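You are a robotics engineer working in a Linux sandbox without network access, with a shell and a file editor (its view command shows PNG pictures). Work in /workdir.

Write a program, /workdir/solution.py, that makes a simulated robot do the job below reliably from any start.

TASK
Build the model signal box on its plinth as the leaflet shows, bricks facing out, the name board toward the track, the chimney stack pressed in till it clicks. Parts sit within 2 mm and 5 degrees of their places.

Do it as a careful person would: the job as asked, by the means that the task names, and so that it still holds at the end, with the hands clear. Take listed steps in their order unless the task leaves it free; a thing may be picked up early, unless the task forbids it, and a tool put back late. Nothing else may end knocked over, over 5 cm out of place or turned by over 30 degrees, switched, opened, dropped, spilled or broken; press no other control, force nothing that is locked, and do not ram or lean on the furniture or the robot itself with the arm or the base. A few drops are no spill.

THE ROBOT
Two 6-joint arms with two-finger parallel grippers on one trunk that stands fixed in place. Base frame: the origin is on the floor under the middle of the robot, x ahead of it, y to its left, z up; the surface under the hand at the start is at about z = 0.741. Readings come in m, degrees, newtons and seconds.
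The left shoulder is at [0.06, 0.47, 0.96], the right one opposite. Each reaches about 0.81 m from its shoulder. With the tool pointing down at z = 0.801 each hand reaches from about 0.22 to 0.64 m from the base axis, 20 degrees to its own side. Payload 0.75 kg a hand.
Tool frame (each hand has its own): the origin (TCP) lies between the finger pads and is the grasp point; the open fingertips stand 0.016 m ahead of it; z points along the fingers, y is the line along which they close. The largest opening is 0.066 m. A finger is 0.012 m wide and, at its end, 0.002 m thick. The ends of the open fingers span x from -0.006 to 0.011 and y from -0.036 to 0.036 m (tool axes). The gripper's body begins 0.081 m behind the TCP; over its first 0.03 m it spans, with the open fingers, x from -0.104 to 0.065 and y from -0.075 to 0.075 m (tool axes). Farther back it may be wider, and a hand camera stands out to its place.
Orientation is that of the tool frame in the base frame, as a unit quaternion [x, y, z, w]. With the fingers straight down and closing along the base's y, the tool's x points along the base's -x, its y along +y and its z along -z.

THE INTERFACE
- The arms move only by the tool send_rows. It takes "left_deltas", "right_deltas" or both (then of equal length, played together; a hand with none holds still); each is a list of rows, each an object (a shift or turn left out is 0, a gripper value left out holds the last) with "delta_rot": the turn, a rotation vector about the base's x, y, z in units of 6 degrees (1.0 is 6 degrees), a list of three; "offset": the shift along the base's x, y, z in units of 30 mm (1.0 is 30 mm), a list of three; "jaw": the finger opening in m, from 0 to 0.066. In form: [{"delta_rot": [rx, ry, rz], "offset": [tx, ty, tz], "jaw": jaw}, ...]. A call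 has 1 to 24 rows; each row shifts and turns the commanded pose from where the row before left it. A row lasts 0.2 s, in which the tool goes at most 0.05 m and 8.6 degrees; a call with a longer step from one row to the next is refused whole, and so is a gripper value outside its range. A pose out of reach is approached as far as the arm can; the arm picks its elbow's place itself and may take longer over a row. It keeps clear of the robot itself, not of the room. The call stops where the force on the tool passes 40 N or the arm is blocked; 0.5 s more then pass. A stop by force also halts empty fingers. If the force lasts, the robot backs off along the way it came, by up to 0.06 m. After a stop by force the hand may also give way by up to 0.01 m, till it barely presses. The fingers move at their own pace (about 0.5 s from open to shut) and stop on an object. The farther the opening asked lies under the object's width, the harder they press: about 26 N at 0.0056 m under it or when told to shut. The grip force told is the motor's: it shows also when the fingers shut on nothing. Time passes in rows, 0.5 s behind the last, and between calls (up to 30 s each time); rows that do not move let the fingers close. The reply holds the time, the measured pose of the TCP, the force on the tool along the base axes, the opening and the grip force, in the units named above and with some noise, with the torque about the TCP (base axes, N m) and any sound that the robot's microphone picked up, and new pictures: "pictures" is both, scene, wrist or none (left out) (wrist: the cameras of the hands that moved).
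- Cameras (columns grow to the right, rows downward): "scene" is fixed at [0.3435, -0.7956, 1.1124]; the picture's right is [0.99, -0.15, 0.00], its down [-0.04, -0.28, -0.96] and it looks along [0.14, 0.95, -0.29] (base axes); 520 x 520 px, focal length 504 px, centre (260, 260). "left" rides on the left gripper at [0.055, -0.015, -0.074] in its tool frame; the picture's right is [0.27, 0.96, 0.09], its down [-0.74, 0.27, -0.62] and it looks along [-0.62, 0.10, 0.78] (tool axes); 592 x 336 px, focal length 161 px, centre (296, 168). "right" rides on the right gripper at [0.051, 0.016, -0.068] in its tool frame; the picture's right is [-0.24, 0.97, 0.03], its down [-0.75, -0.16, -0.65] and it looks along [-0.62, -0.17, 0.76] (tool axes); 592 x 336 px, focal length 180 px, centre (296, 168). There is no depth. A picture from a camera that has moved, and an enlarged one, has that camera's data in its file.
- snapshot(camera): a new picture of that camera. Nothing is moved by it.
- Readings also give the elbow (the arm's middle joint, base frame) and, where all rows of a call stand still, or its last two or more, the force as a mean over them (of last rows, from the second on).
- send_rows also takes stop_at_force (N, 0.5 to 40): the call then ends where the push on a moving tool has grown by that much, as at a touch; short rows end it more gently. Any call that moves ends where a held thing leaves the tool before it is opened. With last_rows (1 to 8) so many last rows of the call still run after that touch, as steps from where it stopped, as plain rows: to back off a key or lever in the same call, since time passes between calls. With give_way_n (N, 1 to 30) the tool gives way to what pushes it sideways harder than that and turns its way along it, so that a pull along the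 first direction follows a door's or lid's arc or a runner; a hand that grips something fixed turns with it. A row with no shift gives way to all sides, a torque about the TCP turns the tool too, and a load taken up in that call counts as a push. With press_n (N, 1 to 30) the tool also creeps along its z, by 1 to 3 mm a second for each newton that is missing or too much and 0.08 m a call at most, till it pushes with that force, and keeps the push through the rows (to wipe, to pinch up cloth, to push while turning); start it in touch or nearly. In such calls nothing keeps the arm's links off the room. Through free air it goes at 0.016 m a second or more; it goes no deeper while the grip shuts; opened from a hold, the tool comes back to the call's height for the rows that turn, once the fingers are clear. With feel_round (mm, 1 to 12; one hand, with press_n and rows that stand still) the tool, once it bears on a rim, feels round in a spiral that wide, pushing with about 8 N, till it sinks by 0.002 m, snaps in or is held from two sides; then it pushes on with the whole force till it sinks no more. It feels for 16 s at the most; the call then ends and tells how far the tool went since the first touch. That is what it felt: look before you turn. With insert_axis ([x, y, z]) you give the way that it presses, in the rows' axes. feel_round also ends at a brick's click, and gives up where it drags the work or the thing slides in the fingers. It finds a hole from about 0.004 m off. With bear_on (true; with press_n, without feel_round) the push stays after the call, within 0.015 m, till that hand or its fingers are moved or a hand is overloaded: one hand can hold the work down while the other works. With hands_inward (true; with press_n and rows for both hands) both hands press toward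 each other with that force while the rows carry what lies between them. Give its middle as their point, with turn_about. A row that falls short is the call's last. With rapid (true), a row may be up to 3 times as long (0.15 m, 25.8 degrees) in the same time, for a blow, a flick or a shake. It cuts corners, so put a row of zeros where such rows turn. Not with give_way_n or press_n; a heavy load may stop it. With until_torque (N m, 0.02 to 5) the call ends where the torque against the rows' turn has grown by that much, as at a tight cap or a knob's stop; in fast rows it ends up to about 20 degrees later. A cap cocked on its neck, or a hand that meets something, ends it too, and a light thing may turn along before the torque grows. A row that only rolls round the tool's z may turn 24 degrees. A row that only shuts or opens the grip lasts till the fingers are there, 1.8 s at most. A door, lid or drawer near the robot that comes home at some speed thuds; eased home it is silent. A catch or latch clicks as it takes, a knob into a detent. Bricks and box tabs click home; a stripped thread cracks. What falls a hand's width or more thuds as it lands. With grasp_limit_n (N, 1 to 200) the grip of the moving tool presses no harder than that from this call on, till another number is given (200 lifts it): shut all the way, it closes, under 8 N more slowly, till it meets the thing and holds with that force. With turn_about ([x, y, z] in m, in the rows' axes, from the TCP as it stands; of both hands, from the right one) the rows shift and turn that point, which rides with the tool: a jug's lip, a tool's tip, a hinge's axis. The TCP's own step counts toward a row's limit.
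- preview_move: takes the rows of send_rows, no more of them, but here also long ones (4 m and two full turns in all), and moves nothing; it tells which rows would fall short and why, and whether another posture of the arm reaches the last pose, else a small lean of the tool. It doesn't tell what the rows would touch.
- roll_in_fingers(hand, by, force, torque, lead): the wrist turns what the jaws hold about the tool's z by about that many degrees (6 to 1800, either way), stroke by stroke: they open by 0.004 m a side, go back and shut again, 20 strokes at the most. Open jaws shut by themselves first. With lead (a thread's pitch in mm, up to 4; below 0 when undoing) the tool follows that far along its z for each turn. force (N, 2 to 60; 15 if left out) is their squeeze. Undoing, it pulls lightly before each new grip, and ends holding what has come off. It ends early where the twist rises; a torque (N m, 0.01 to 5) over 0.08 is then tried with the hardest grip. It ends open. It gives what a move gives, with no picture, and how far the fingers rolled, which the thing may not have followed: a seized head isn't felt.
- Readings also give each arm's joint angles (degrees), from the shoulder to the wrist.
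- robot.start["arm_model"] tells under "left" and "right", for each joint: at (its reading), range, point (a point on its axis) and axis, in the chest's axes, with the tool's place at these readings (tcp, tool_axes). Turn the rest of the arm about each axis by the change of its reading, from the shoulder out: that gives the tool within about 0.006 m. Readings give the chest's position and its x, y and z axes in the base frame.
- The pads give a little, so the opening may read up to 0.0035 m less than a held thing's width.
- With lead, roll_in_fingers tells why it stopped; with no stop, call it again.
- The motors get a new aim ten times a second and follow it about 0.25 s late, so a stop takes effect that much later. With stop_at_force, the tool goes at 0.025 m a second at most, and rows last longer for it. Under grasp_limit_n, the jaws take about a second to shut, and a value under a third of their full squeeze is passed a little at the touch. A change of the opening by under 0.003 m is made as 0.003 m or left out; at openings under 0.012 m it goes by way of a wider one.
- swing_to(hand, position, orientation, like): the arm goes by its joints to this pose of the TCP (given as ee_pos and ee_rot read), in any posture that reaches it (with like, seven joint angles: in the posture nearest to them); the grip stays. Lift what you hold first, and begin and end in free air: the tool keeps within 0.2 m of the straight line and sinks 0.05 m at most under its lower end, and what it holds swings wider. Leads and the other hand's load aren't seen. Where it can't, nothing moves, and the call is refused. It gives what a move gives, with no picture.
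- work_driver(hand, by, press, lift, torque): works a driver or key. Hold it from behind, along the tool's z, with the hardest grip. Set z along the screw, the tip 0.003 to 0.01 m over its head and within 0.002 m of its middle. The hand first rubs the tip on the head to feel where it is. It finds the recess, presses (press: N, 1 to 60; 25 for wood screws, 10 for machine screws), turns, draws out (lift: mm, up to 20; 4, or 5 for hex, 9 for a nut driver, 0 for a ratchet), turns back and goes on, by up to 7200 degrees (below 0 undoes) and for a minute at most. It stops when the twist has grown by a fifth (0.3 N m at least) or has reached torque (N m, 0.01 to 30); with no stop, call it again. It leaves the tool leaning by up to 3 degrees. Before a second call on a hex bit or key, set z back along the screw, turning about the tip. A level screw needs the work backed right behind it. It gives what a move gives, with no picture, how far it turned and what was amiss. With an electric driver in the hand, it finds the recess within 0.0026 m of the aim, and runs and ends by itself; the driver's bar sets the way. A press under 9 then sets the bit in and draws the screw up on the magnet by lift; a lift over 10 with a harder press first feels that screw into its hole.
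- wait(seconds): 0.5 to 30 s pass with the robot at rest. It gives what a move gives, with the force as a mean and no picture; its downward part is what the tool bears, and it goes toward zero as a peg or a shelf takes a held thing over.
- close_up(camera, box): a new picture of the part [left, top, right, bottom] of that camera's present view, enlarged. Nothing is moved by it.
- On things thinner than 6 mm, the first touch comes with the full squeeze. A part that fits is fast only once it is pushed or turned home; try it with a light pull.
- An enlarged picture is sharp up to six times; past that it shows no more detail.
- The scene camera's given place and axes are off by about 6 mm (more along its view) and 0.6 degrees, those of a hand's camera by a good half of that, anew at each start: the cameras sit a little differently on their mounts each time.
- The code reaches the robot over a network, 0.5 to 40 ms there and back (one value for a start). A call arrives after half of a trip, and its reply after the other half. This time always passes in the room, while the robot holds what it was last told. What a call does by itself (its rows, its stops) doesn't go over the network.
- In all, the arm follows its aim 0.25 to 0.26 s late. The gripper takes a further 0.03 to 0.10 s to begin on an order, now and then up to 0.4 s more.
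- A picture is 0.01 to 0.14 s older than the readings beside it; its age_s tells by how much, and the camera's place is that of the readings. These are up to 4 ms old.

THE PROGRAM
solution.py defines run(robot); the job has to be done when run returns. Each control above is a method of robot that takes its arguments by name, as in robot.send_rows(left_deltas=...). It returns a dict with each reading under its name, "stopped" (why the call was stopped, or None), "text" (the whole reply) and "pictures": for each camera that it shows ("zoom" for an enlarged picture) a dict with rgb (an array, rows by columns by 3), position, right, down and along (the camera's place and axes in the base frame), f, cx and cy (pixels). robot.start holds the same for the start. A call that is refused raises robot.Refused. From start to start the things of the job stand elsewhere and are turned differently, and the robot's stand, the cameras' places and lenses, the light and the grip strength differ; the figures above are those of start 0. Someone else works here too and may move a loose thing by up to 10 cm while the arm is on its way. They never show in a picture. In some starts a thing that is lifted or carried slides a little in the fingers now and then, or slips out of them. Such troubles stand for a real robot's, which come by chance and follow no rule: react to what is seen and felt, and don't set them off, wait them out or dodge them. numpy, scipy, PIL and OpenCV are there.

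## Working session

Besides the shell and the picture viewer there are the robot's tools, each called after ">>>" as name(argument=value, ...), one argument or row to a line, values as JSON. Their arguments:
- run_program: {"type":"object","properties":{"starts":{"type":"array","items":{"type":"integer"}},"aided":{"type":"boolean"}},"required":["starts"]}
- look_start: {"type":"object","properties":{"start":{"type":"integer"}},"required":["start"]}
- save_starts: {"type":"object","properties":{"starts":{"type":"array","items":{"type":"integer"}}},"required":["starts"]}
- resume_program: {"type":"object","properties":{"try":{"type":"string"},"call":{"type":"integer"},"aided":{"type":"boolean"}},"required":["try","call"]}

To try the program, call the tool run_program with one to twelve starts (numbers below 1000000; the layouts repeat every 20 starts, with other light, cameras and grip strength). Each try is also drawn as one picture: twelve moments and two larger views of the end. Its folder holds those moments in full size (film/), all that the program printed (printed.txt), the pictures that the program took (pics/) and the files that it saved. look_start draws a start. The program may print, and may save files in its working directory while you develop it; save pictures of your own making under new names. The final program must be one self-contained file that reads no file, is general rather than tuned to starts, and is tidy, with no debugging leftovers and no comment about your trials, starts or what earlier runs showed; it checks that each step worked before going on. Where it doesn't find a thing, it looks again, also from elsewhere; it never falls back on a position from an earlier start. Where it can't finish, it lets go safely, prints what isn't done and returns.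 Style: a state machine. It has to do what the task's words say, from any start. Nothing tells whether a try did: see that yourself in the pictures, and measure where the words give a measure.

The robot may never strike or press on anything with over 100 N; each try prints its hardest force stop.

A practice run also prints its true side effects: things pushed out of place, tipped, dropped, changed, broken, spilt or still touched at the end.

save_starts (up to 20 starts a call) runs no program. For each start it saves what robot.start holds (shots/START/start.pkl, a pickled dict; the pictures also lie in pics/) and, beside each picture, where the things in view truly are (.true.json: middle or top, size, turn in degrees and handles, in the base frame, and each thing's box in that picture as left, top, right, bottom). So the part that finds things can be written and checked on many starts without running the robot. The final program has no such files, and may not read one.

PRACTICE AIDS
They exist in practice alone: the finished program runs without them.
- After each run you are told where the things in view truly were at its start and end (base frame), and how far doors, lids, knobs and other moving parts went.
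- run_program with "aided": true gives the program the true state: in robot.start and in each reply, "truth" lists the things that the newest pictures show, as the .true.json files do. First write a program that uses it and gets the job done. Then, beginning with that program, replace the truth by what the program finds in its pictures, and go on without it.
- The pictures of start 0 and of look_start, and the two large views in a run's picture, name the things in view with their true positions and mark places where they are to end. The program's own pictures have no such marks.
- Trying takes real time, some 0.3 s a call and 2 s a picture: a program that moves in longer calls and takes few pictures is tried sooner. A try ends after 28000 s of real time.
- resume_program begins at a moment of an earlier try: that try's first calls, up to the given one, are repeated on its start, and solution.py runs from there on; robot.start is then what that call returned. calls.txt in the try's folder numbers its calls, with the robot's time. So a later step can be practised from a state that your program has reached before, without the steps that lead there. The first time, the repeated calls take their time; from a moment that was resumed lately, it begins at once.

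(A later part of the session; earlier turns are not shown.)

```bash
cd /workdir && cat src/75_find.py src/80_hands.py src/90_job.py
```

```text
# ---------------------------------------------------------------------------------------------
# Finding the parts
# ---------------------------------------------------------------------------------------------

class Finder:
    """Keeps what is known of the parts' and the plinth's poses in line with the pictures."""

    PATCHES = [(x, y) for x in (-340, -170, 0, 170, 340) for y in (-50, 140)]

    def __init__(self, rig):
        self.rig, self.site, self.cameras = rig, rig.site, rig.cameras

    def views_of(self, points, distance, directions):
        views = [self.rig.look_at(points, direction, distance) for direction in directions]
        return [*views, self.cameras.close_on('scene', points)]

    def patch_views(self, patch):
        points = apply(self.site.T @ shift((*patch, 0)), list(itertools.product((-100, 100), (-105, 105), (-10, 30))))
        return self.views_of(points, 300, np.array([(-0.3, -0.6, 1), (0.4, 0.4, 1)]) @ self.site.T[:3, :3].T)

    def refine(self, name, views, reach):
        """Corrects the pose of a loose part."""
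        body, others = self.site.parts[name], self.site.bodies(but=name)
        found = scan(views, [body], [STILL], grid(shift(body.middle), reach, 1, range(-6, 7, 3)), 1.2, others)
        fit = best_fit([STILL, found[0][1]], views, [body], others, shift(body.middle),
                       [reach, reach, 0.7, 2, 2, 8], (8, 6, 4, 3, 2))
        body.T = fit.motion @ body.T
        trace('refine', name, fit.share, fit.count, fit.x * [1, 1, 1, 57, 57, 57], 'score', np.array([sweep([v], [body], STILL[None], 1.2, others)[0] for v in views]))
        show('refine', views, [body], others)
        if sweep(views[-1:], [body], STILL[None], 1.2, others)[0] < 0.15:
            raise Trouble(f'the {name} is no longer where it was')

    def views_at_seat(self, worker, points):
        """Views of these points, which lie at the building, from all the cameras that are in place."""
        wider = np.r_[points, self.site.ground_floor]
        others = ['scene', self.rig.watcher.name] if self.rig.watcher else ['scene']
        return [self.cameras.close_on(worker.name, points), *(self.cameras.close_on(name, wider) for name in others)]

    def track(self, views, others=()):
        """Follows the plinth, which slides easily, and corrects the views and the arms by the building."""
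        site, anchor = self.site, self.site.seat('floor')

        def settled(start):
            slide = Fit(views, site.building, others, anchor, [10, 10, 0.01, 0.01, 0.01, 6], (8, 5, 3), start).motion
            building = [body.moved(slide) for body in site.building]
            fits = [Fit([view], building, others, view.T,
                        np.repeat((0.3, 0.03) if view.camera == 'scene' else (0.6, 0.15), 3), (8, 5, 3, 2))
                    for view in views]
            return sum(fit.share * fit.count for fit in fits) / (sum(fit.count for fit in fits) + 1), slide, fits

        best = settled(STILL)
        for enough, reach, step, turns in ((0.74, 8, 1, (0,)), (0.66, 110, 3, range(-36, 37, 12))):
            if best[0] < enough:
                trace('   searching', best[0], reach)
                found = scan(views, site.landmarks, grid(anchor, 0, 1, turns),
                             grid(anchor, reach, step, np.arange(-6, 6.1, step)), step, [*site.building, *others])
                best = max(best, settled(found[0][1]), key=lambda result: result[0])
        share, slide, fits = best
        trace('slid', share, tw(inv(anchor) @ slide @ anchor)[[0, 1, 5]], *(x for f in fits for x in (f.share, apply(f.motion, anchor[:3, 3]) - anchor[:3, 3])))
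        if share < 0.55:
            show('lost', views, site.building)
            raise Trouble('the plinth is not to be seen clearly')
        for body in site.building:
            body.T = slide @ body.T
        for view, fit in zip(views, fits):
            if fit.share > 0.55:
                self.cameras.move_views([view], fit.motion)
                if arm := self.rig.arms.get(view.camera):
                    arm.bias = inv(fit.motion) @ arm.bias

    def settle(self, name, views, others=()):
        """Finds how a seated part lies within its play."""
        site, body = self.site, self.site.parts[name]
        fit = Fit(views, [body], [*site.bodies(but=name), *others], body.T, [0.7, 0.7, 0.1, 0.1, 0.1, 0.7])
        if fit.share > 0.6 and apart(fit.motion @ body.T, site.seat(name)) < 2:
            body.T = fit.motion @ body.T
        trace('settle', name, fit.share, tw(inv(site.seat(name)) @ body.T))

    def seated(self, name, worker):
        """Looks whether a part that was let go in its seat does sit there."""
        site, body = self.site, self.site.parts[name]
        views = self.views_at_seat(worker, np.r_[body.surroundings(12), site.ground_floor[4:]])
        self.track(views, [body])
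        others, seat = site.bodies(but=name), site.seat(name)
        body.T = min((seat @ turn(Z, 360 * k / PARTS[name].folds) for k in range(PARTS[name].folds)),
                     key=lambda T: angle(T, body.T))
        lifts = np.arange(0, PARTS[name].depth + 2, 0.7)
        found = scan(views, [body], grid(seat, 0, 1, lifts=lifts[::6]), grid(seat, 1, 1, lifts=lifts[:6]), 1, others)
        fit = best_fit([found[0][1], STILL], views, [body], others, body.T, [1, 1, 5, 3, 3, 2], (8, 6, 4, 3, 2))
        off = np.linalg.norm(apply(fit.motion, body.middle) - body.middle)
        body.T = fit.motion @ body.T
        score = sweep(views, [body], STILL[None], 1, others)[0]
        trace('SEATED', name, fit.share, fit.count, score, fit.x * [1, 1, 1, 57, 57, 57])
        show('seated', views, [body, *others[1:]])
        return fit.share > 0.5 and off < 1.7 and angle(fit.motion, STILL) < 4.5


# ---------------------------------------------------------------------------------------------
# Handling the parts
# ---------------------------------------------------------------------------------------------

class Hands:
    """Picks parts up, measures them in the fingers and puts them down."""

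    def __init__(self, rig, finder):
        self.rig, self.site, self.cameras, self.finder = rig, rig.site, rig.cameras, finder

    def _approach(self, arm, body, orientation):
        """Brings the arm's camera near a body, with the tool turned like that."""
        relief = self.site.relief()
        for distance in range(int(110 + body.shape.radius), 400, 15):
            tool = arm.sight_pose(body.middle, orientation, distance)
            if self.rig.room_at(arm, tool, relief):
                return self.rig.travel(arm, tool)
        self.rig.travel(arm, shift(Z * 70) @ orientation)

    @staticmethod
    def _lower(arm, tool, heights):
        """Comes down to these heights above a pose, learning the arm's lag at each."""
        for height in heights:
            goal = shift(Z * height) @ tool
            arm.follow([goal], pace=max(apart(arm.tool, goal) / 6, 1.5), learn=min(height / 20, 0.6))
            trace('lower', height, tw(inv(shift(goal[:3, 3])) @ arm.tool @ inv(pose(goal[:3, :3]))), arm.lift)

    @staticmethod
    def rise(arm):
        start = arm.tool
        arm.follow([shift(Z * 25) @ start], pace=4, rest=0)
        arm.follow([shift(Z * 70) @ start], pace=10)

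    def pick(self, name, plan):
        arm, body = plan.arm, self.site.parts[name]
        taking = inv(body.T) @ plan.pick
        self._approach(arm, body, plan.pick)
        arm.grip(WIDE_OPEN)
        first = self.cameras.close_on(arm.name, body.surroundings(10))
        self.finder.refine(name, [first], 5)
        self.rig.travel(arm, shift(Z * 45) @ body.T @ taking)
        self._lower(arm, body.T @ taking, (28,))
        self.finder.refine(name, [first, self.cameras.close_on(arm.name, body.surroundings(6))], 2)
        arm.grip(plan.opening)
        self._lower(arm, body.T @ taking, (16, 6, 0))
        arm.grip(0)
        trace('closed', arm.opening, plan.width, arm.reply[arm.name + '_gripper_force'])
        if not -2.2 < arm.opening - plan.width < 2.5:
            arm.grip(plan.opening)
            self.rise(arm)
            raise Trouble(f'the fingers did not close on the {name}')
        self.rig.load = Load(arm, name, body.shape, plan.width, inv(arm.tool) @ body.T)
        del self.site.parts[name]
        self.rise(arm)
        self.measure_aloft()
        trace('grip vs plan', tw(self.rig.load.grip @ taking))

    def _measure(self, views, spread):
        """Corrects the pose of the part in the fingers, in which it may have slid and turned."""
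        load = self.rig.load
        if not load.held:
            raise Trouble(f'the {load.name} has slipped out of the fingers')
        pinch = load.arm.tool @ shift(-Z * 4) @ turn(X, -90)
        terms = views, [load.body], self.site.bodies(), pinch, spread, (8, 6, 4, 3, 2)
        fit = best_fit(nudges(pinch, spread[0]), *terms)
        for enough, reach, turns in ((0.8, 6, range(-8, 9, 8)), (0.65, 16, range(-88, 89, 8))):
            if fit.share < enough:
                found = scan(views, [load.body], grid(pinch, 0, 1, turns), grid(pinch, reach, 1, (-3, 0, 3)), 1.2)
                fit = best_fit([fit.motion, *(motion for _, motion in found[:3])], *terms)
        trace('measure', fit.share, fit.count, fit.x * [1, 1, 1, 57, 57, 57])
        show('held', views, [load.body.moved(fit.motion), *self.site.bodies()[1:]])
        if fit.share < 0.55:
            raise Trouble(f'it is not clear how the {load.name} lies in the fingers')
        load.grip = inv(load.arm.tool) @ fit.motion @ load.body.T

    def measure_aloft(self):
        load = self.rig.load
        self._measure([self.cameras.close_on(camera, load.body.surroundings(8)) for camera in (load.arm.name, 'scene')],
                      [2, 2, 1.5, 3, 3, 5])

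    def measure_at_seat(self):
        """Finds anew where the building stands and how the held part lies against it."""
        load = self.rig.load
        seat = Body(load.shape, self.site.seat(load.name))
        points = np.r_[load.body.surroundings(4), seat.surroundings(25 - seat.shape.radius / 3)]
        views = self.finder.views_at_seat(load.arm, points)
        self.finder.track(views, [load.body])
        if (parent := PARTS[load.name].parent) in PARTS:
            self.finder.settle(parent, views, [load.body])
        self._measure(views, [1.5, 1.5, 0.7, 2, 1, 3])

    def release(self, T, gap):
        """Lets go of the part, which should come to rest at that pose."""
        load = self.rig.load
        load.arm.grip(load.arm.opening + 1 + gap)
        self.site.parts[load.name], self.rig.load = Body(load.shape, T), None
        self.rise(load.arm)
        load.arm.grip(WIDE_OPEN)

    def set_down(self, T):
        load = self.rig.load
        self.rig.travel(load.arm, shift(Z * 45) @ load.tool_for(T))
        self._lower(load.arm, load.tool_for(T), (25,))
        self.measure_aloft()
        self._lower(load.arm, shift(-Z * 0.7) @ load.tool_for(T), (14, 6, 0))
        self.release(T, 8)


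class Insertion:
    """Feeds the held part into its seat: tilted, one corner first, and only then upright.
    All poses here are in the seat's axes."""

    def __init__(self, hands, way):
        self.hands, self.site, self.load, self.way = hands, hands.site, hands.rig.load, way
        self.name, self.arm, self.part = self.load.name, self.load.arm, PARTS[self.load.name]
        self.rim = self.part.depth * self.site.scale
        self.foot = np.array([(1, 1, 0), (1, -1, 0), (-1, 1, 0), (-1, -1, 0)]) \
            * (*np.multiply(way.corner, self.part.foot), 0) * self.site.scale
        self.onward = np.multiply(way.corner, np.sign(self.part.inset))

    @property
    def now(self):
        return inv(self.site.seat(self.name)) @ self.load.body.T @ inv(self.way.fold)

    @property
    def depths(self):
        """How far each corner of the foot is under the rim; the first is the one that leads."""
        return self.rim - apply(self.now, self.foot)[:, 2]

    @property
    def to_go(self):
        """How far the leading corner still is from the seat's corner, in x and y."""
        return (self.foot[0] - apply(self.now, self.foot[0]))[:2] * self.onward

    def _entry(self, height):
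        return entry_pose(self.part, self.site.scale, self.way.corner, height)

    def _tool_for(self, T):
        return self.load.tool_for(self.site.seat(self.name) @ T @ self.way.fold)

    def _go(self, *poses, pace=1.0, learn=0.0):
        self.arm.follow([self._tool_for(T) for T in poses], pace, learn=learn)
        self._tell('go', poses[-1])

    def _tell(self, tag, T=None):
        trace('  ', tag, tw(self.now)[2:], 'togo', self.to_go, 'depths', self.depths,
              *(() if T is None else ('err', self.now[:3, 3] - T[:3, 3])), 'Fz', self.arm.lift)

    def _look(self):
        self.hands.measure_at_seat()
        self._tell('SEEN')

    def hover(self):
        self.hands.rig.travel(self.arm, self._tool_for(self._entry(32)))
        self.hands.rig.post_watcher(self.arm, apply(self.site.seat(self.name), Z * self.rim))

    def attempt(self):
        """Tells whether the part got deep enough to be let go; if not, it is lifted out again."""
        self._go(self._entry(18), pace=3, learn=0.7)
        self._go(self._entry(11), pace=2, learn=0.4)
        self._look()
        if self._land() and self._slide_in() and self._sink():
            return True
        self._go(shift(Z * (max(self.depths.max(), 0) + 8)) @ self.now, self._entry(26), pace=2)
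        return False

    def _astray(self):
        return self.depths[0] < 0.6 and (self.to_go < -0.3).any()

    def _land(self):
        for height in (7, 4.5, 2.5):
            self._go(self._entry(height), learn=0.25)
        self._go(self._entry(-1.2))
        return not self._astray() and (self.to_go < np.abs(self.part.inset) * 1.5 + 1.4).all()

    def _slide_in(self):
        """Nudges the leading corner into the seat's, bearing down lightly, till the whole foot drops in."""
        for _ in range(3):
            beyond = np.full(2, 0.4)
            for _ in range(4):
                if self.depths.min() > 1 or self._astray():
                    break
                aside = (np.abs(self.part.inset) + beyond) * self.onward
                self._go(shift((*aside, 0)) @ self._entry(-max(self.depths[0], 0) - 1.8), pace=0.5)
                beyond += 0.3 + 0.5 * np.clip(self.to_go, -0.4, 1)
            self._look()
            if self.depths.min() > 0.35 or self._astray():
                break
        return self.depths.min() > 0.1

    def _sink(self):
        """Rights the part and lowers it."""
        shortfall = self.way.shortfall
        for _ in range(5):
            upright = angle(self.now, STILL) < 2
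            while True:
                goal = max(self.now[2, 3] - (12 if upright else 5), shortfall - 0.5)
                self._go(shift(Z * goal), pace=1.5)
                if not upright or goal < shortfall or self.now[2, 3] > goal + 3:
                    break
            self._look()
            if self.now[2, 3] < min(shortfall + 3, self.rim - 2) and angle(self.now, STILL) < 4:
                return True
            if self.depths.min() < 0:
                break
        return False


# ---------------------------------------------------------------------------------------------
# The job
# ---------------------------------------------------------------------------------------------

class State(enum.Enum):
    CALIBRATE = enum.auto()
    SURVEY = enum.auto()
    INSPECT = enum.auto()
    PICK = enum.auto()
    SET_DOWN = enum.auto()
    INSERT = enum.auto()
    CHECK = enum.auto()
    PRESS = enum.auto()
    RECOVER = enum.auto()
    FINISH = enum.auto()


class Job:
    """The state machine. Each state is a method that does its step and names the next state."""

    MOST_TROUBLES = 6    # with any one part

    def __init__(self, robot):
        self.site = Site()
        self.rig = Rig(robot, self.site)
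        self.finder = Finder(self.rig)
        self.hands = Hands(self.rig, self.finder)
        self.plan, self.troubles = None, 0

    @property
    def name(self):
        """The part whose turn it is."""
        return next((name for name in PARTS if name not in self.site.built), None)

    def run(self, state=State.CALIBRATE):
        while state:
            watch(self, state)
            try:
                state = getattr(self, state.name.lower())()
            except Trouble as trouble:
                print(f'{state.name}: {trouble}')
                trace('TROUBLE', trouble)
                self.troubles += 1
                state = State.RECOVER if self.troubles < self.MOST_TROUBLES else None

    def planner(self):
        return Planner(self.site, self.rig.arms.values(), self.name)

    def calibrate(self):
        self.rig.calibrate()
        return State.SURVEY

    def survey(self):
        self.finder.survey()
        return State.INSPECT

    def inspect(self):
        self.finder.inspect(self.name)
        self.plan = self.planner().plan(self.site.parts[self.name].T)
        if not self.plan:
            self.troubles = 99
            raise Trouble(f'neither hand can take the {self.name}')
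        trace('=====', self.name, self.plan.arm.name, self.plan.cost, 'relay' if self.plan.stopover is not None else '', 'lean', np.degrees(np.arccos(-self.plan.pick[2, 2])), (inv(self.site.parts[self.name].T) @ self.plan.pick)[:3, 3])
        return State.PICK

    def pick(self):
        self.hands.pick(self.name, self.plan)
        return State.INSERT if self.plan.stopover is None else State.SET_DOWN

    def set_down(self):
        self.hands.set_down(self.plan.stopover)
        return State.INSPECT

    def insert(self):
        load = self.rig.load
        ways = self.planner().ways(load.arm, inv(load.grip), load.width)
        if not ways:
            raise Trouble(f'the {self.name} can not be seated as it is held')
        Insertion(self.hands, ways[0]).hover()
        for attempt in range(8):
            way = ways[attempt // 2 % len(ways)]
            trace('-- attempt', attempt, way.corner, way.shortfall, len(ways))
            if Insertion(self.hands, way).attempt():
                self.hands.release(self.site.seat(self.name) @ way.fold, Planner.RELEASE)
                return State.CHECK
        raise Trouble(f'the {self.name} does not go in')

    def check(self):
        if self.name == 'chimney':
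            self.finder.seated(self.name, self.plan.arm)
            return State.FINISH
        if not self.finder.seated(self.name, self.plan.arm):
            raise Trouble(f'the {self.name} does not sit right')
        self.site.built.append(self.name)
        self.troubles = 0
        return State.INSPECT if self.name else State.FINISH

    def recover(self):
        load = self.rig.load
        if load:
            self.hands.rise(load.arm)
            if load.held:
                self.hands.measure_aloft()
                return State.INSERT if self.plan.stopover is None else State.SET_DOWN
            self.rig.load = None
            load.arm.grip(WIDE_OPEN)
        return State.SURVEY

    def finish(self):
        for arm in self.rig.arms.values():
            self.rig.park(arm)


def run(robot):
    Job(robot).run()
```

```bash
cd /workdir && cat build.sh dev/common.py dev/harness.py dev/e4.py dev/lib.py dev/brief.py dev/pic.py dev/ed.py dev/truth.py; ls runs | tail -20
```

```text
#!/bin/sh
cd /workdir; cat src/*.py dev/common.py dev/harness.py dev/$1.py > solution.py; python -m py_compile solution.py

import pickle,time
np.set_printoptions(precision=2,suppress=True,linewidth=200)
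TN={'floor':'socketed floor','stairs':'green stair unit','desk':'model desk','stove':'model stove','cabin':'glazed cabin','roof':'slate roof','chimney':'brick chimney stack','plinth':'signal box plinth','board':'signal box kit board'}
def tpose(t): return pose(rot([0,0,np.radians(t['yaw'])]),[t['centre'][0]*1000,t['centre'][1]*1000,t['foot_top_z'][0]*1000])
def tw(T): return twist(T)*[1,1,1,57.3,57.3,57.3]
def draw(v,bs,sc=1,others=(),g=0.75):
    im=cv2.resize((255*(v.rgb/255.)**g).astype(np.uint8),None,fx=sc,fy=sc,interpolation=cv2.INTER_CUBIC)
    for i,b in enumerate(bs):
        o=Outline(v,b,(*v.blockers,*bs,*others),6)
        for p,d in zip(o.pixels,o.along): cv2.line(im,tuple((((p-d*.25+.5)*sc-.5)*16).astype(int)),tuple((((p+d*.25+.5)*sc-.5)*16).astype(int)),(0,255,255) if i else (255,0,255),1,cv2.LINE_AA,4)
    return im
def true_body(site,name,t):
    sh=site.shapes[name];c=np.array(t['centre'])*1000
    if t['tilt']<10: return Body(sh,shift(c)@turn(Z,t['yaw'])@shift(-sh.middle))
    if t['tilt']>50: return Body(sh,shift(c)@turn(Z,t['yaw'])@resting_turns(name)[1]@shift(-sh.middle))
    return Body(sh,shift(c)@turn(Z,t['yaw'])@shift(-sh.middle))

# ---- dev harness
import sys, os, traceback
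class Tap:
    def __init__(s,robot,n0=0):
        s.robot=robot;s.start=robot.start;s.Refused=robot.Refused;s.n=n0;s.truth={};s.log=[]
        s.note(robot.start)
    def note(s,r):
        for t in r.get('truth') or []: s.truth[t['name']]=t
    def __getattr__(s,k):
        f=getattr(s.robot,k)
        def g(**a):
            r=f(**a);s.n+=1;s.note(r);s.last=r
            s.log.append((s.n,k,a,{**r,'pictures':{c:{**p,'rgb':cv2.imencode('.png',np.asarray(p['rgb']))[1]} for c,p in (r.get('pictures') or {}).items()}}))
            extra={x:y for x,y in r.items() if x not in KNOWN and not x.startswith(('left','right')) and 'times; it' not in x}
            if extra or r.get('stopped'): trace('REPLY',r.get('stopped'),extra)
            return r
        return g
KNOWN={'stopped','text','clock','chest position','chest axes','pictures','arm_model','truth'}
TAP=None
def fmt(x):
    if isinstance(x,(float,np.floating)): return f'{x:.2f}'
    if isinstance(x,np.ndarray) and x.ndim==1: return '['+' '.join(f'{v:.2f}' for v in x)+']'
    return str(x)
def trace(*a): print(f'#{TAP.n if TAP else 0}',*map(fmt,a),file=open('trace.txt','a') if TAP else None)
class _P(pickle.Pickler):
    def persistent_id(s,o):
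        if isinstance(o,Tap): return 'TAP'
        if isinstance(o,type) and o.__module__==__name__ and globals().get(o.__name__) is o: return o.__name__
    def reducer_override(s,o):
        if isinstance(o,View):
            o=copy.copy(o);o._cache={};return o.__reduce_ex__(4)
        if isinstance(o,(Relief,Planner)): return type(None),()
        return NotImplemented
class _U(pickle.Unpickler):
    def persistent_load(s,k): return globals()[k]
import gzip
def dump(o,f):
    with gzip.open(f,'wb',1) as h: _P(h).dump(o)
def undump(f): return _U(gzip.open(f,'rb')).load()
def keep(tag,*o): dump(o,f'k{TAP.n:04d}_{tag}.pkl')
def show(tag,views,bodies,others=()):
    ims=[draw(v,bodies,1,others) for v in views];h=max(i.shape[0] for i in ims)
    cv2.imwrite(f'v{TAP.n:04d}_{tag}.jpg',np.hstack([np.pad(i,((0,h-i.shape[0]),(0,0),(0,0))) for i in ims])[...,::-1])
def truth_of(name): return TAP.truth[TN.get(name,name)]

class Replay:
    Refused=ValueError
    def __init__(s,d,n=0):
        s.start,log=pickle.load(open(f'/workdir/runs/{d}/log.pkl','rb'));s.log=[l for l in log if l[0]>n]
    def __getattr__(s,k):
        def g(**a):
            while True:
                if k!='close_up' and s.log[0][1]=='close_up': return s.prev
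                n,kk,_,r=s.log.pop(0)
                if kk==k: break
            if k!='close_up': s.prev=r
            TAP.n=n-1
            return {**r,'pictures':{c:{**p,'rgb':cv2.imdecode(p['rgb'],1)} for c,p in r['pictures'].items()}}
        return g
def save_log(): pickle.dump((dict(TAP.start),TAP.log),open('log.pkl','wb'))

def truth_frame(job):
    if not hasattr(job,'M'): job.M=job.site.T@inv(tpose(truth_of('plinth')))
    return job.M
def watch(job,state):
    global JOB
    JOB=job;trace('STATE',state.name,job.name,'t',round(time.time()-T0),'cpu',round(time.process_time()-C0))
    if state.name in('INSPECT','INSERT','SURVEY','CHECK','PRESS'): keep(state.name,job,TAP.truth)
def _survey(s):
    M=truth_frame(JOB)
    if not s.site.parts:
        V=[s.patch_views(p) for p in s.PATCHES]
        dump((s.site,V,{n:truth_of(n) for n in PARTS},M),'survey.pkl')
    else: s.cameras.whole('scene')
    for n in PARTS:
        if n not in s.site.built:
            old=s.site.parts.get(n);s.site.parts[n]=true_body(s.site,n,truth_of(n)).moved(M)
            if old and apart(old.T,s.site.parts[n].T)>3 or n==JOB.name: trace('TRUTH',truth_of(n))
def _inspect(s,n):
    b=s.site.parts[n];V=s.views_of(b.surroundings(15),140+b.shape.radius,[(-.6,.4,1),(.5,-.5,1)]);t=truth_of(n)
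    dump((s.site,V,n,t,JOB.M),f'inspect{TAP.n:04d}.pkl')
    c=apply(JOB.M,np.array(t['centre'])*1000);others=s.site.bodies(but=n);B=Body(b.shape,shift(-b.shape.middle))
    f=scan(V,[B],[shift(c)@turn(Z,y+t['yaw'])@r for r in resting_turns(n) for y in range(0,360,15)],grid(shift(c),2,1,(-5,0,5)),1.5,others)
    b.T=f[0][1]@B.T if t['tilt']>10 else true_body(s.site,n,t).moved(JOB.M).T
    fit=Fit(V,[b],others,shift(b.middle),[3,3,3,10,10,10],(10,8,6,4,3,2));b.T=fit.motion@b.T
    trace('inspect',n,f[0][0],fit.share,'tilt',t['tilt']);show('inspect',V,[b],others)
Finder.survey=_survey;Finder.inspect=_inspect
def run(robot):
    global TAP,T0,C0
    T0,C0=time.time(),time.process_time();TAP=Tap(robot)
    try: Job(TAP).run()
    finally: save_log()
import glob,sys,pickle,time,json,os
sys.path.insert(0,'/workdir')
from mont import mont
for f in sorted(glob.glob('/workdir/src/*.py')): exec(compile(open(f).read(),f,'exec'))
exec(open('/workdir/dev/common.py').read())
exec(compile(open('/workdir/dev/harness.py').read(),'harness','exec'))
import sys,re
for l in open(f'/workdir/runs/{sys.argv[1]}/trace.txt'):
    w=l.split()
    if not l.startswith('#'): continue
    n=int(w[0][1:])
    if len(sys.argv)>2 and not int(sys.argv[2])<=n<=int(sys.argv[3]): continue
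    if len(sys.argv)>4 and not re.search(sys.argv[4],l): continue
    l=re.sub(r'\[[^\]]*\]',lambda m:re.sub(r'-?\d+\.\d+',lambda x:f'{float(x[0])+0:.1f}'.replace('-0.0','0').replace('0.0','0') if abs(float(x[0]))<1 else f'{float(x[0]):.1f}',m[0]),' '.join(w))
    print(l[:200])
# usage: pic.py run cols scale call...
import sys,glob
sys.path.insert(0,'/workdir')
from mont import mont
d='/workdir/runs/'+sys.argv[1]
m=dict(zip([l.split()[0] for l in open(d+'/calls.txt') if 'close_up' in l][::-1],sorted(glob.glob(d+'/pics/*zoom.png'),key=lambda f:-int(f.split('/')[-1].split('_')[0]))))
mont([m[k] for k in sys.argv[4:]],'/tmp/a.png',int(sys.argv[2]),float(sys.argv[3]))
def sub(f,a,b,c=1):
    f='/workdir/'+f;s=open(f).read();assert a in s,(f,a);open(f,'w').write(s.replace(a,b,c))
def cut(f,a,b,new):
    f='/workdir/'+f;s=open(f).read();i=s.index(a);j=s.index(b,i) if b else len(s);open(f,'w').write(s[:i]+new+s[j:])
import json,collections,numpy as np
TRUE=collections.defaultdict(dict)
for s in range(20):
    for c in ['scene','left','right']:
        for t in json.load(open(f'/workdir/shots/{s}/pics/000_{c}.true.json'))['things']:
            TRUE[t['name']][s]=t
if __name__=='__main__':
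    sc={s:t['size'][0]/0.615 for s,t in TRUE['signal box kit board'].items()}
    for n,d in TRUE.items():
        if 'size' not in list(d.values())[0]: print(n,[t['centre'] for t in d.values()]);continue
        S=np.array([t['size'] for t in d.values()])*1000;k=np.array([sc[s] for s in d])[:,None]
        print(n,len(d),((S-0.5)/k).max(0).round(2),((S+0.5)/k).min(0).round(2))
    for s,t in TRUE['signal box leaflet'].items(): print(s,t['centre'],t['yaw'],t['size'],t['tilt'],TRUE['signal box plinth'][s]['centre'],TRUE['signal box plinth'][s]['yaw'])
    for s in range(20):
        p=TRUE['signal box plinth'][s];b=TRUE['signal box kit board'][s];a=np.radians(p['yaw'])
        d=(np.array(b['centre'])-p['centre'])/sc[s]*1000
        print((round(d[0]*np.cos(a)+d[1]*np.sin(a),1).item(),round(-d[0]*np.sin(a)+d[1]*np.cos(a),1).item()),end='')
006_start13
006_start18
006_start7
007_start1
007_start12
008_start0
008_start18
009_start0
010_start0
010_start7
011_start7
012_start0
012_start1
013_start13
013_start19
014_start13
015_start13
015_start19
016_start13
016_start19
```

>>> run_program(
  starts=[19,13,2,6],
  aided=true,
)

```text
start 19: the program ran to its end; ended at 750 s after 391 calls; force stops 0; side effects: none; picture: runs/017_start19/film.png
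truly, at the start (base frame, m): two-window wall middle [0.508, 0.188, 0.781], turned -82.0 degrees; flue wall middle [0.424, 0.208, 0.781], turned -90.0 degrees; door wall middle [0.351, 0.245, 0.781], turned -90.0 degrees; one-window wall middle [0.366, 0.162, 0.781], turned -88.0 degrees; socketed floor middle [0.549, 0.169, 0.767], turned -81.0 degrees; lever frame middle [0.397, -0.273, 0.775], turned -143.0 degrees; model stove middle [0.369, -0.186, 0.778], turned 107.0 degrees; model desk middle [0.268, -0.344, 0.761], turned 41.0 degrees; glazed cabin middle [0.505, -0.134, 0.782], turned -56.0 degrees; slate roof middle [0.423, -0.182, 0.774], turned -115.0 degrees; green stair unit middle [0.471, -0.267, 0.786], turned 150.0 degrees; brick chimney stack middle [0.608, -0.194, 0.755], turned -96.0 degrees; signal box plinth middle [0.383, -0.011, 0.788], turned -90.0 degrees; signal box kit board middle [0.423, -0.01, 0.758], turned -90.0 degrees
truly, at the end (base frame, m): two-window wall middle [0.377, 0.01, 0.794], turned -90.0 degrees; flue wall middle [0.413, 0.01, 0.794], turned 90.0 degrees; door wall middle [0.351, 0.245, 0.781], turned -90.0 degrees; one-window wall middle [0.366, 0.162, 0.781], turned -88.0 degrees; socketed floor middle [0.549, 0.169, 0.767], turned -81.0 degrees; lever frame middle [0.397, -0.273, 0.775], turned -143.0 degrees; model stove middle [0.369, -0.186, 0.778], turned 107.0 degrees; model desk middle [0.268, -0.344, 0.761], turned 41.0 degrees; glazed cabin middle [0.505, -0.134, 0.782], turned -56.0 degrees; slate roof middle [0.423, -0.182, 0.774], turned -115.0 degrees; green stair unit middle [0.471, -0.267, 0.786], turned 150.0 degrees; brick chimney stack middle [0.608, -0.194, 0.755], turned -96.0 degrees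; signal box plinth middle [0.383, -0.011, 0.788], turned -90.0 degrees; signal box kit board middle [0.423, -0.01, 0.758], turned -90.0 degrees; blue plug middle [0.492, 0.407, 0.755], turned 90.0 degrees; red plug middle [0.568, 0.407, 0.755], turned 90.0 degrees
PICK: the one-window wall is no longer where it was
PICK: the one-window wall is no longer where it was
PICK: the one-window wall is no longer where it was
PICK: the one-window wall is no longer where it was
PICK: the one-window wall is no longer where it was
PICK: the one-window wall is no longer where it was

start 13: the program ran to its end; ended at 1884 s after 989 calls; force stops 0; side effects: none; picture: runs/017_start13/film.png
truly, at the start (base frame, m): two-window wall middle [0.486, 0.281, 0.765], turned -85.0 degrees; flue wall middle [0.418, 0.274, 0.765], turned -85.0 degrees; door wall middle [0.34, 0.305, 0.765], turned -85.0 degrees; one-window wall middle [0.333, 0.247, 0.765], turned -80.0 degrees; socketed floor middle [0.539, 0.019, 0.75], turned -45.0 degrees; lever frame middle [0.538, -0.065, 0.759], turned -112.0 degrees; model stove middle [0.298, -0.106, 0.751], turned 168.0 degrees; model desk middle [0.293, -0.013, 0.744], turned -54.0 degrees; glazed cabin middle [0.526, 0.165, 0.766], turned -140.0 degrees; slate roof middle [0.452, -0.138, 0.758], turned 11.0 degrees; green stair unit middle [0.54, -0.218, 0.77], turned -11.0 degrees; brick chimney stack middle [0.53, 0.296, 0.749], turned -88.0 degrees; signal box plinth middle [0.396, 0.047, 0.772], turned -85.0 degrees; blue plug middle [0.467, 0.473, 0.738], turned 95.0 degrees; signal box kit board middle [0.437, 0.051, 0.741], turned -85.0 degrees; red plug middle [0.543, 0.48, 0.738], turned 95.0 degrees
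truly, at the end (base frame, m): two-window wall middle [0.389, 0.064, 0.779], turned -85.0 degrees; flue wall middle [0.426, 0.068, 0.779], turned 95.0 degrees; door wall middle [0.403, 0.111, 0.779], turned -175.0 degrees; one-window wall middle [0.411, 0.02, 0.779], turned 5.0 degrees; socketed floor middle [0.407, 0.066, 0.804], turned -85.0 degrees; lever frame middle [0.397, 0.071, 0.822], turned -85.0 degrees; glazed cabin middle [0.407, 0.067, 0.829], turned -85.0 degrees; slate roof middle [0.407, 0.066, 0.863], turned -85.0 degrees; green stair unit middle [0.414, -0.007, 0.778], turned -85.0 degrees; brick chimney stack middle [0.414, 0.098, 0.89], turned -176.0 degrees
PICK: the two-window wall is no longer where it was
PICK: the door wall is no longer where it was
INSERT: the lever frame can not be seated as it is held
INSERT: the lever frame can not be seated as it is held
INSERT: it is not clear how the chimney lies in the fingers

start 2: the program ran to its end; ended at 746 s after 391 calls; force stops 0; side effects: none; picture: runs/017_start2/film.png
truly, at the start (base frame, m): two-window wall middle [0.528, 0.211, 0.767], turned -97.0 degrees; flue wall middle [0.461, 0.219, 0.767], turned -97.0 degrees; door wall middle [0.403, 0.253, 0.767], turned -89.0 degrees; one-window wall middle [0.383, 0.19, 0.767], turned -97.0 degrees; socketed floor middle [0.512, -0.024, 0.752], turned 69.0 degrees; lever frame middle [0.57, 0.089, 0.761], turned 43.0 degrees; model stove middle [0.267, -0.034, 0.74], turned 167.0 degrees; model desk middle [0.279, 0.03, 0.74], turned -140.0 degrees; glazed cabin middle [0.517, -0.174, 0.768], turned -143.0 degrees; slate roof middle [0.399, -0.185, 0.76], turned -68.0 degrees; green stair unit middle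 [0.463, -0.256, 0.772], turned 77.0 degrees; brick chimney stack middle [0.608, 0.149, 0.74], turned 58.0 degrees; signal box plinth middle [0.393, 0.004, 0.774], turned -97.0 degrees; signal box kit board middle [0.433, -0.001, 0.743], turned -97.0 degrees
truly, at the end (base frame, m): two-window wall middle [0.385, 0.026, 0.78], turned -95.0 degrees; flue wall middle [0.422, 0.023, 0.78], turned 85.0 degrees; door wall middle [0.382, 0.256, 0.754], turned -100.0 degrees; one-window wall middle [0.399, -0.021, 0.78], turned -5.0 degrees; socketed floor middle [0.508, -0.019, 0.752], turned 70.0 degrees; lever frame middle [0.564, 0.094, 0.761], turned 44.0 degrees; model stove middle [0.267, -0.034, 0.74], turned 167.0 degrees; model desk middle [0.279, 0.03, 0.74], turned -140.0 degrees; glazed cabin middle [0.516, -0.17, 0.768], turned -142.0 degrees; slate roof middle [0.397, -0.183, 0.76], turned -67.0 degrees; green stair unit middle [0.463, -0.252, 0.772], turned 77.0 degrees; brick chimney stack middle [0.608, 0.149, 0.74], turned 58.0 degrees; blue plug middle [0.551, 0.405, 0.74], turned 83.0 degrees; red plug middle [0.626, 0.397, 0.74], turned 83.0 degrees; yellow plug middle [0.593, 0.445, 0.74], turned 83.0 degrees; green plug middle [0.669, 0.436, 0.74], turned 83.0 degrees
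INSPECT: neither hand can take the door wall

start 6: the program ran to its end; ended at 1935 s after 1032 calls; force stops 0; side effects: none; picture: runs/017_start6/film.png
truly, at the start (base frame, m): two-window wall middle [0.591, 0.149, 0.779], turned -96.0 degrees; flue wall middle [0.506, 0.157, 0.779], turned -94.0 degrees; door wall middle [0.433, 0.201, 0.779], turned -94.0 degrees; one-window wall middle [0.428, 0.123, 0.779], turned -94.0 degrees; socketed floor middle [0.56, -0.026, 0.764], turned -98.0 degrees; lever frame middle [0.313, -0.041, 0.751], turned 67.0 degrees; model stove middle [0.585, -0.105, 0.775], turned -58.0 degrees; model desk middle [0.572, -0.319, 0.768], turned 149.0 degrees; glazed cabin middle [0.574, -0.201, 0.78], turned -91.0 degrees; slate roof middle [0.441, -0.312, 0.772], turned 28.0 degrees; green stair unit middle [0.519, -0.351, 0.784], turned 96.0 degrees; brick chimney stack middle [0.54, 0.209, 0.762], turned 167.0 degrees; signal box plinth middle [0.446, -0.07, 0.786], turned -94.0 degrees; signal box kit board middle [0.488, -0.073, 0.755], turned -94.0 degrees; blue plug middle [0.588, 0.338, 0.751], turned 86.0 degrees
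truly, at the end (base frame, m): two-window wall middle [0.444, -0.051, 0.793], turned -95.0 degrees; flue wall middle [0.482, -0.053, 0.793], turned 85.0 degrees; door wall middle [0.467, -0.005, 0.793], turned 175.0 degrees; one-window wall middle [0.458, -0.098, 0.793], turned -5.0 degrees; socketed floor middle [0.463, -0.052, 0.818], turned -95.0 degrees; lever frame middle [0.455, -0.045, 0.837], turned -95.0 degrees; glazed cabin middle [0.463, -0.052, 0.845], turned -95.0 degrees; slate roof middle [0.464, -0.052, 0.88], turned -95.0 degrees; green stair unit middle [0.456, -0.127, 0.792], turned -95.0 degrees; brick chimney stack middle [0.476, -0.022, 0.907], turned 175.0 degrees
INSERT: the flue wall can not be seated as it is held
INSERT: it is not clear how the desk lies in the fingers
RECOVER: it is not clear how the desk lies in the fingers
INSERT: it is not clear how the desk lies in the fingers
```

View /workdir/runs/017_start13/film.png

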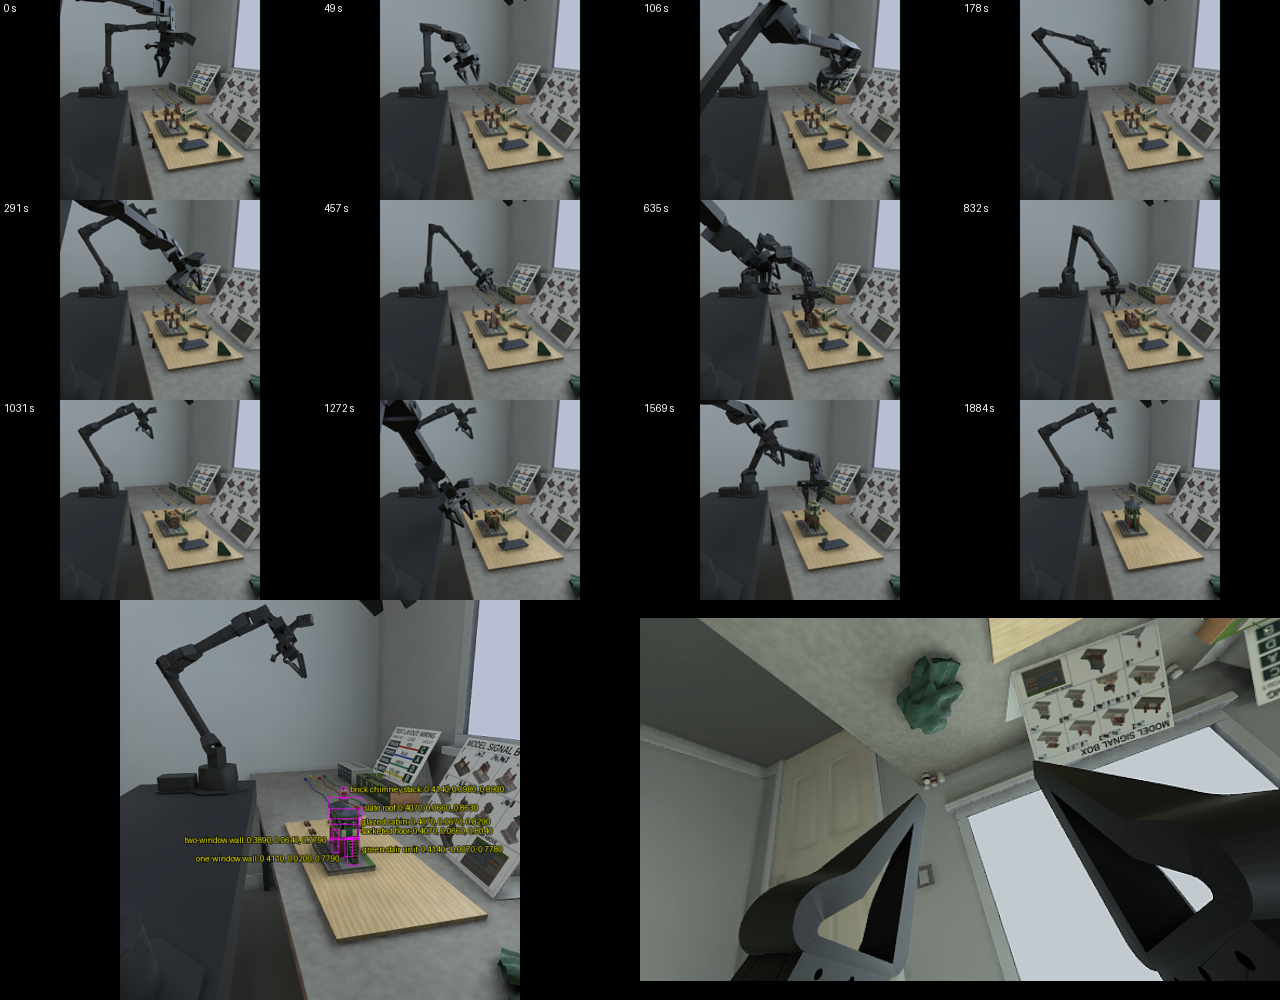

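```bash
cd /workdir; python dev/brief.py 017_start13 0 2000 'STATE (INSERT|CHECK)|=====|attempt|TROUBLE|SEATED|REPLY|closed|watcher'
```

```text
#168 ===== flue wall left 0.60 lean 8.02 [-0.8 0 29.3]
#181 closed 2.30 3.24 33.10
#185 STATE INSERT flue wall t 247 cpu 35
#187 watcher [73.2 2.2 102.8 -35.3 41.6 51.3] [111.8 -213.8 304.1]
#189 -- attempt 0 (1, 1) 0.00 4
#221 STATE CHECK flue wall t 308 cpu 38
#224 SEATED flue wall 0.93 94.38 0.47 [0.5 0 -0.2 0.7 -0.1 0.1]
#233 ===== two-window wall left 0.55 lean 3.24 [0 0 29.3]
#240 TROUBLE the two-window wall is no longer where it was
#248 ===== two-window wall left 0.43 lean 7.61 [0.8 0 29.3]
#260 closed 2.30 3.24 32.70
#264 STATE INSERT two-window wall t 362 cpu 46
#265 watcher [71.5 -11.7 131.5 -62.5 17.5 126.3] [145.4 -246.9 283.9]
#267 -- attempt 0 (1, -1) 0.00 4
#298 -- attempt 1 (1, -1) 0.00 4
#330 STATE CHECK two-window wall t 488 cpu 54
#333 SEATED two-window wall 0.66 261.81 0.51 [-0.3 0.3 -0.3 -0.3 -0.2 -0.2]
#341 ===== one-window wall left 2.14 lean 4.17 [-0.8 0 34.1]
#354 closed 2.30 3.24 32.50
#358 STATE INSERT one-window wall t 521 cpu 58
#360 watcher [70.6 -7.3 113.1 -34.0 39.8 88.6] [128.2 -223.1 325.2]
#362 -- attempt 0 (-1, 1) 0.00 2
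#400 STATE CHECK one-window wall t 596 cpu 64
#403 SEATED one-window wall 0.78 115.18 0.58 [0.3 0.2 0.1 0.4 0.1 0.7]
#411 ===== door wall left 1.07 lean 5.84 [-0.8 0 34.1]
#416 TROUBLE the door wall is no longer where it was
#422 ===== door wall left 0.98 lean 7.57 [-0.8 0 34.1]
#433 closed 4.10 3.24 32.80
#437 STATE INSERT door wall t 641 cpu 72
#438 watcher [78.9 22.8 113.0 -105.5 35.6 -143.3] [13.8 -187.4 205.8]
#441 -- attempt 0 (-1, -1) 6.00 4
#472 STATE CHECK door wall t 706 cpu 75
#475 SEATED door wall 0.89 53.24 0.46 [-0.4 0.3 0.1 0.1 0.1 -0.3]
#487 ===== floor left 3.89 lean 22.62 [0.8 0 5.8]
#501 closed 44.70 45.74 33.20
#505 STATE INSERT floor t 750 cpu 80
#506 watcher [78.6 19.0 71.5 -32.7 69.9 60.6] [27.1 -222.6 340.6]
#508 -- attempt 0 (1, 1) 0.00 4
#532 STATE CHECK floor t 794 cpu 85
#535 SEATED floor 0.91 487.40 0.79 [0 -0.4 -0.1 0 0 -0.1]
#546 ===== stairs right 2.25 lean 7.53 [-2.7 0 15.0]
#558 closed 14.20 15.25 32.90
#562 STATE INSERT stairs t 831 cpu 90
#564 watcher [-73.9 16.2 128.9 96.8 34.9 104.7] [-43.9 -148.8 190.7]
#566 -- attempt 0 (1, -1) 0.00 2
#604 STATE CHECK stairs t 910 cpu 96
#607 SEATED stairs 0.79 146.75 0.27 [-0.4 0.5 -0.1 0.3 0.4 0.1]
#615 ===== desk left 1.12 lean 6.27 [0.5 0 12.2]
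#629 closed 10.40 11.43 32.80
#633 STATE INSERT desk t 946 cpu 101
#634 watcher [77.7 16.6 73.7 -32.4 69.5 39.7] [60.2 -215.8 345.5]
#636 -- attempt 0 (-1, -1) 0.00 4
#660 STATE CHECK desk t 999 cpu 106
#663 SEATED desk 0.80 119.17 0.72 [-0.3 -0.5 0.1 -0.5 -0.2 0.1]
#674 ===== stove left 2.13 lean 22.31 [0 1.5 13.5]
#688 closed 10.40 11.91 33.40
#692 STATE INSERT stove t 1041 cpu 111
#695 watcher [69.3 -6.0 123.4 -54.4 17.4 116.7] [117.7 -221.4 293.4]
#697 -- attempt 0 (1, 1) 0.00 4
#726 STATE CHECK stove t 1124 cpu 119
#729 SEATED stove 0.77 68.48 0.80 [-0.2 -0.3 0 0.1 0.7 -0.6]
#739 ===== lever frame right 4.81 lean 22.76 [-8.0 0 6.8]
#750 closed 10.40 11.43 33.50
#754 STATE INSERT lever frame t 1161 cpu 124
#754 TROUBLE the lever frame can not be seated as it is held
#758 STATE INSERT lever frame t 1166 cpu 125
#758 TROUBLE the lever frame can not be seated as it is held
#762 STATE INSERT lever frame t 1172 cpu 126
#763 watcher [-63.8 -24.7 124.3 21.2 42.6 -45.9] [-186.4 -194.2 336.4]
#764 -- attempt 0 (1, -1) 2.00 2
#786 STATE CHECK lever frame t 1230 cpu 133
#789 SEATED lever frame 0.80 248.19 0.61 [0 -0.1 0 -0.9 -0.1 -0.1]
#798 ===== cabin left 0.97 lean 0.47 [0 0 35.0]
#809 closed 42.90 43.83 33.50
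#813 STATE INSERT cabin t 1269 cpu 140
#814 watcher [78.7 18.9 69.8 -32.5 71.5 59.9] [27.4 -223.7 350.1]
#816 -- attempt 0 (-1, 1) 0.00 2
#840 STATE CHECK cabin t 1331 cpu 148
#843 SEATED cabin 0.82 1047.36 0.64 [0 -0.2 0.1 -0.1 0.1 0]
#853 ===== roof right 5.09 lean 22.46 [-2.3 0 2.1]
#866 closed 52.50 53.36 33.30
#870 STATE INSERT roof t 1378 cpu 153
#872 watcher [-72.8 -4.6 91.2 24.8 71.0 -23.0] [-117.5 -192.8 402.4]
#874 -- attempt 0 (1, -1) 0.00 2
#897 STATE CHECK roof t 1431 cpu 159
#900 SEATED roof 0.80 244.93 0.85 [-0.5 0.2 0.1 -0.2 0 -0.3]
#911 ===== chimney left 2.93 lean 34.37 [0 3.2 13.8]
#923 closed 12.20 11.43 32.60
#927 STATE INSERT chimney t 1468 cpu 164
#929 watcher [68.3 -10.9 115.0 -32.9 27.5 113.1] [111.9 -209.7 375.9]
#931 -- attempt 0 (1, 1) 0.00 4
#950 TROUBLE it is not clear how the chimney lies in the fingers
#954 STATE INSERT chimney t 1543 cpu 172
#957 watcher [68.1 -10.9 115.0 -32.6 27.4 112.8] [112.2 -209.1 376.1]
#959 -- attempt 0 (1, 1) 0.00 4
#982 STATE CHECK chimney t 1623 cpu 181
#985 SEATED chimney 0.77 71.70 0.48 [0.1 0.4 2.6 0.8 -0.7 -1.1]
```

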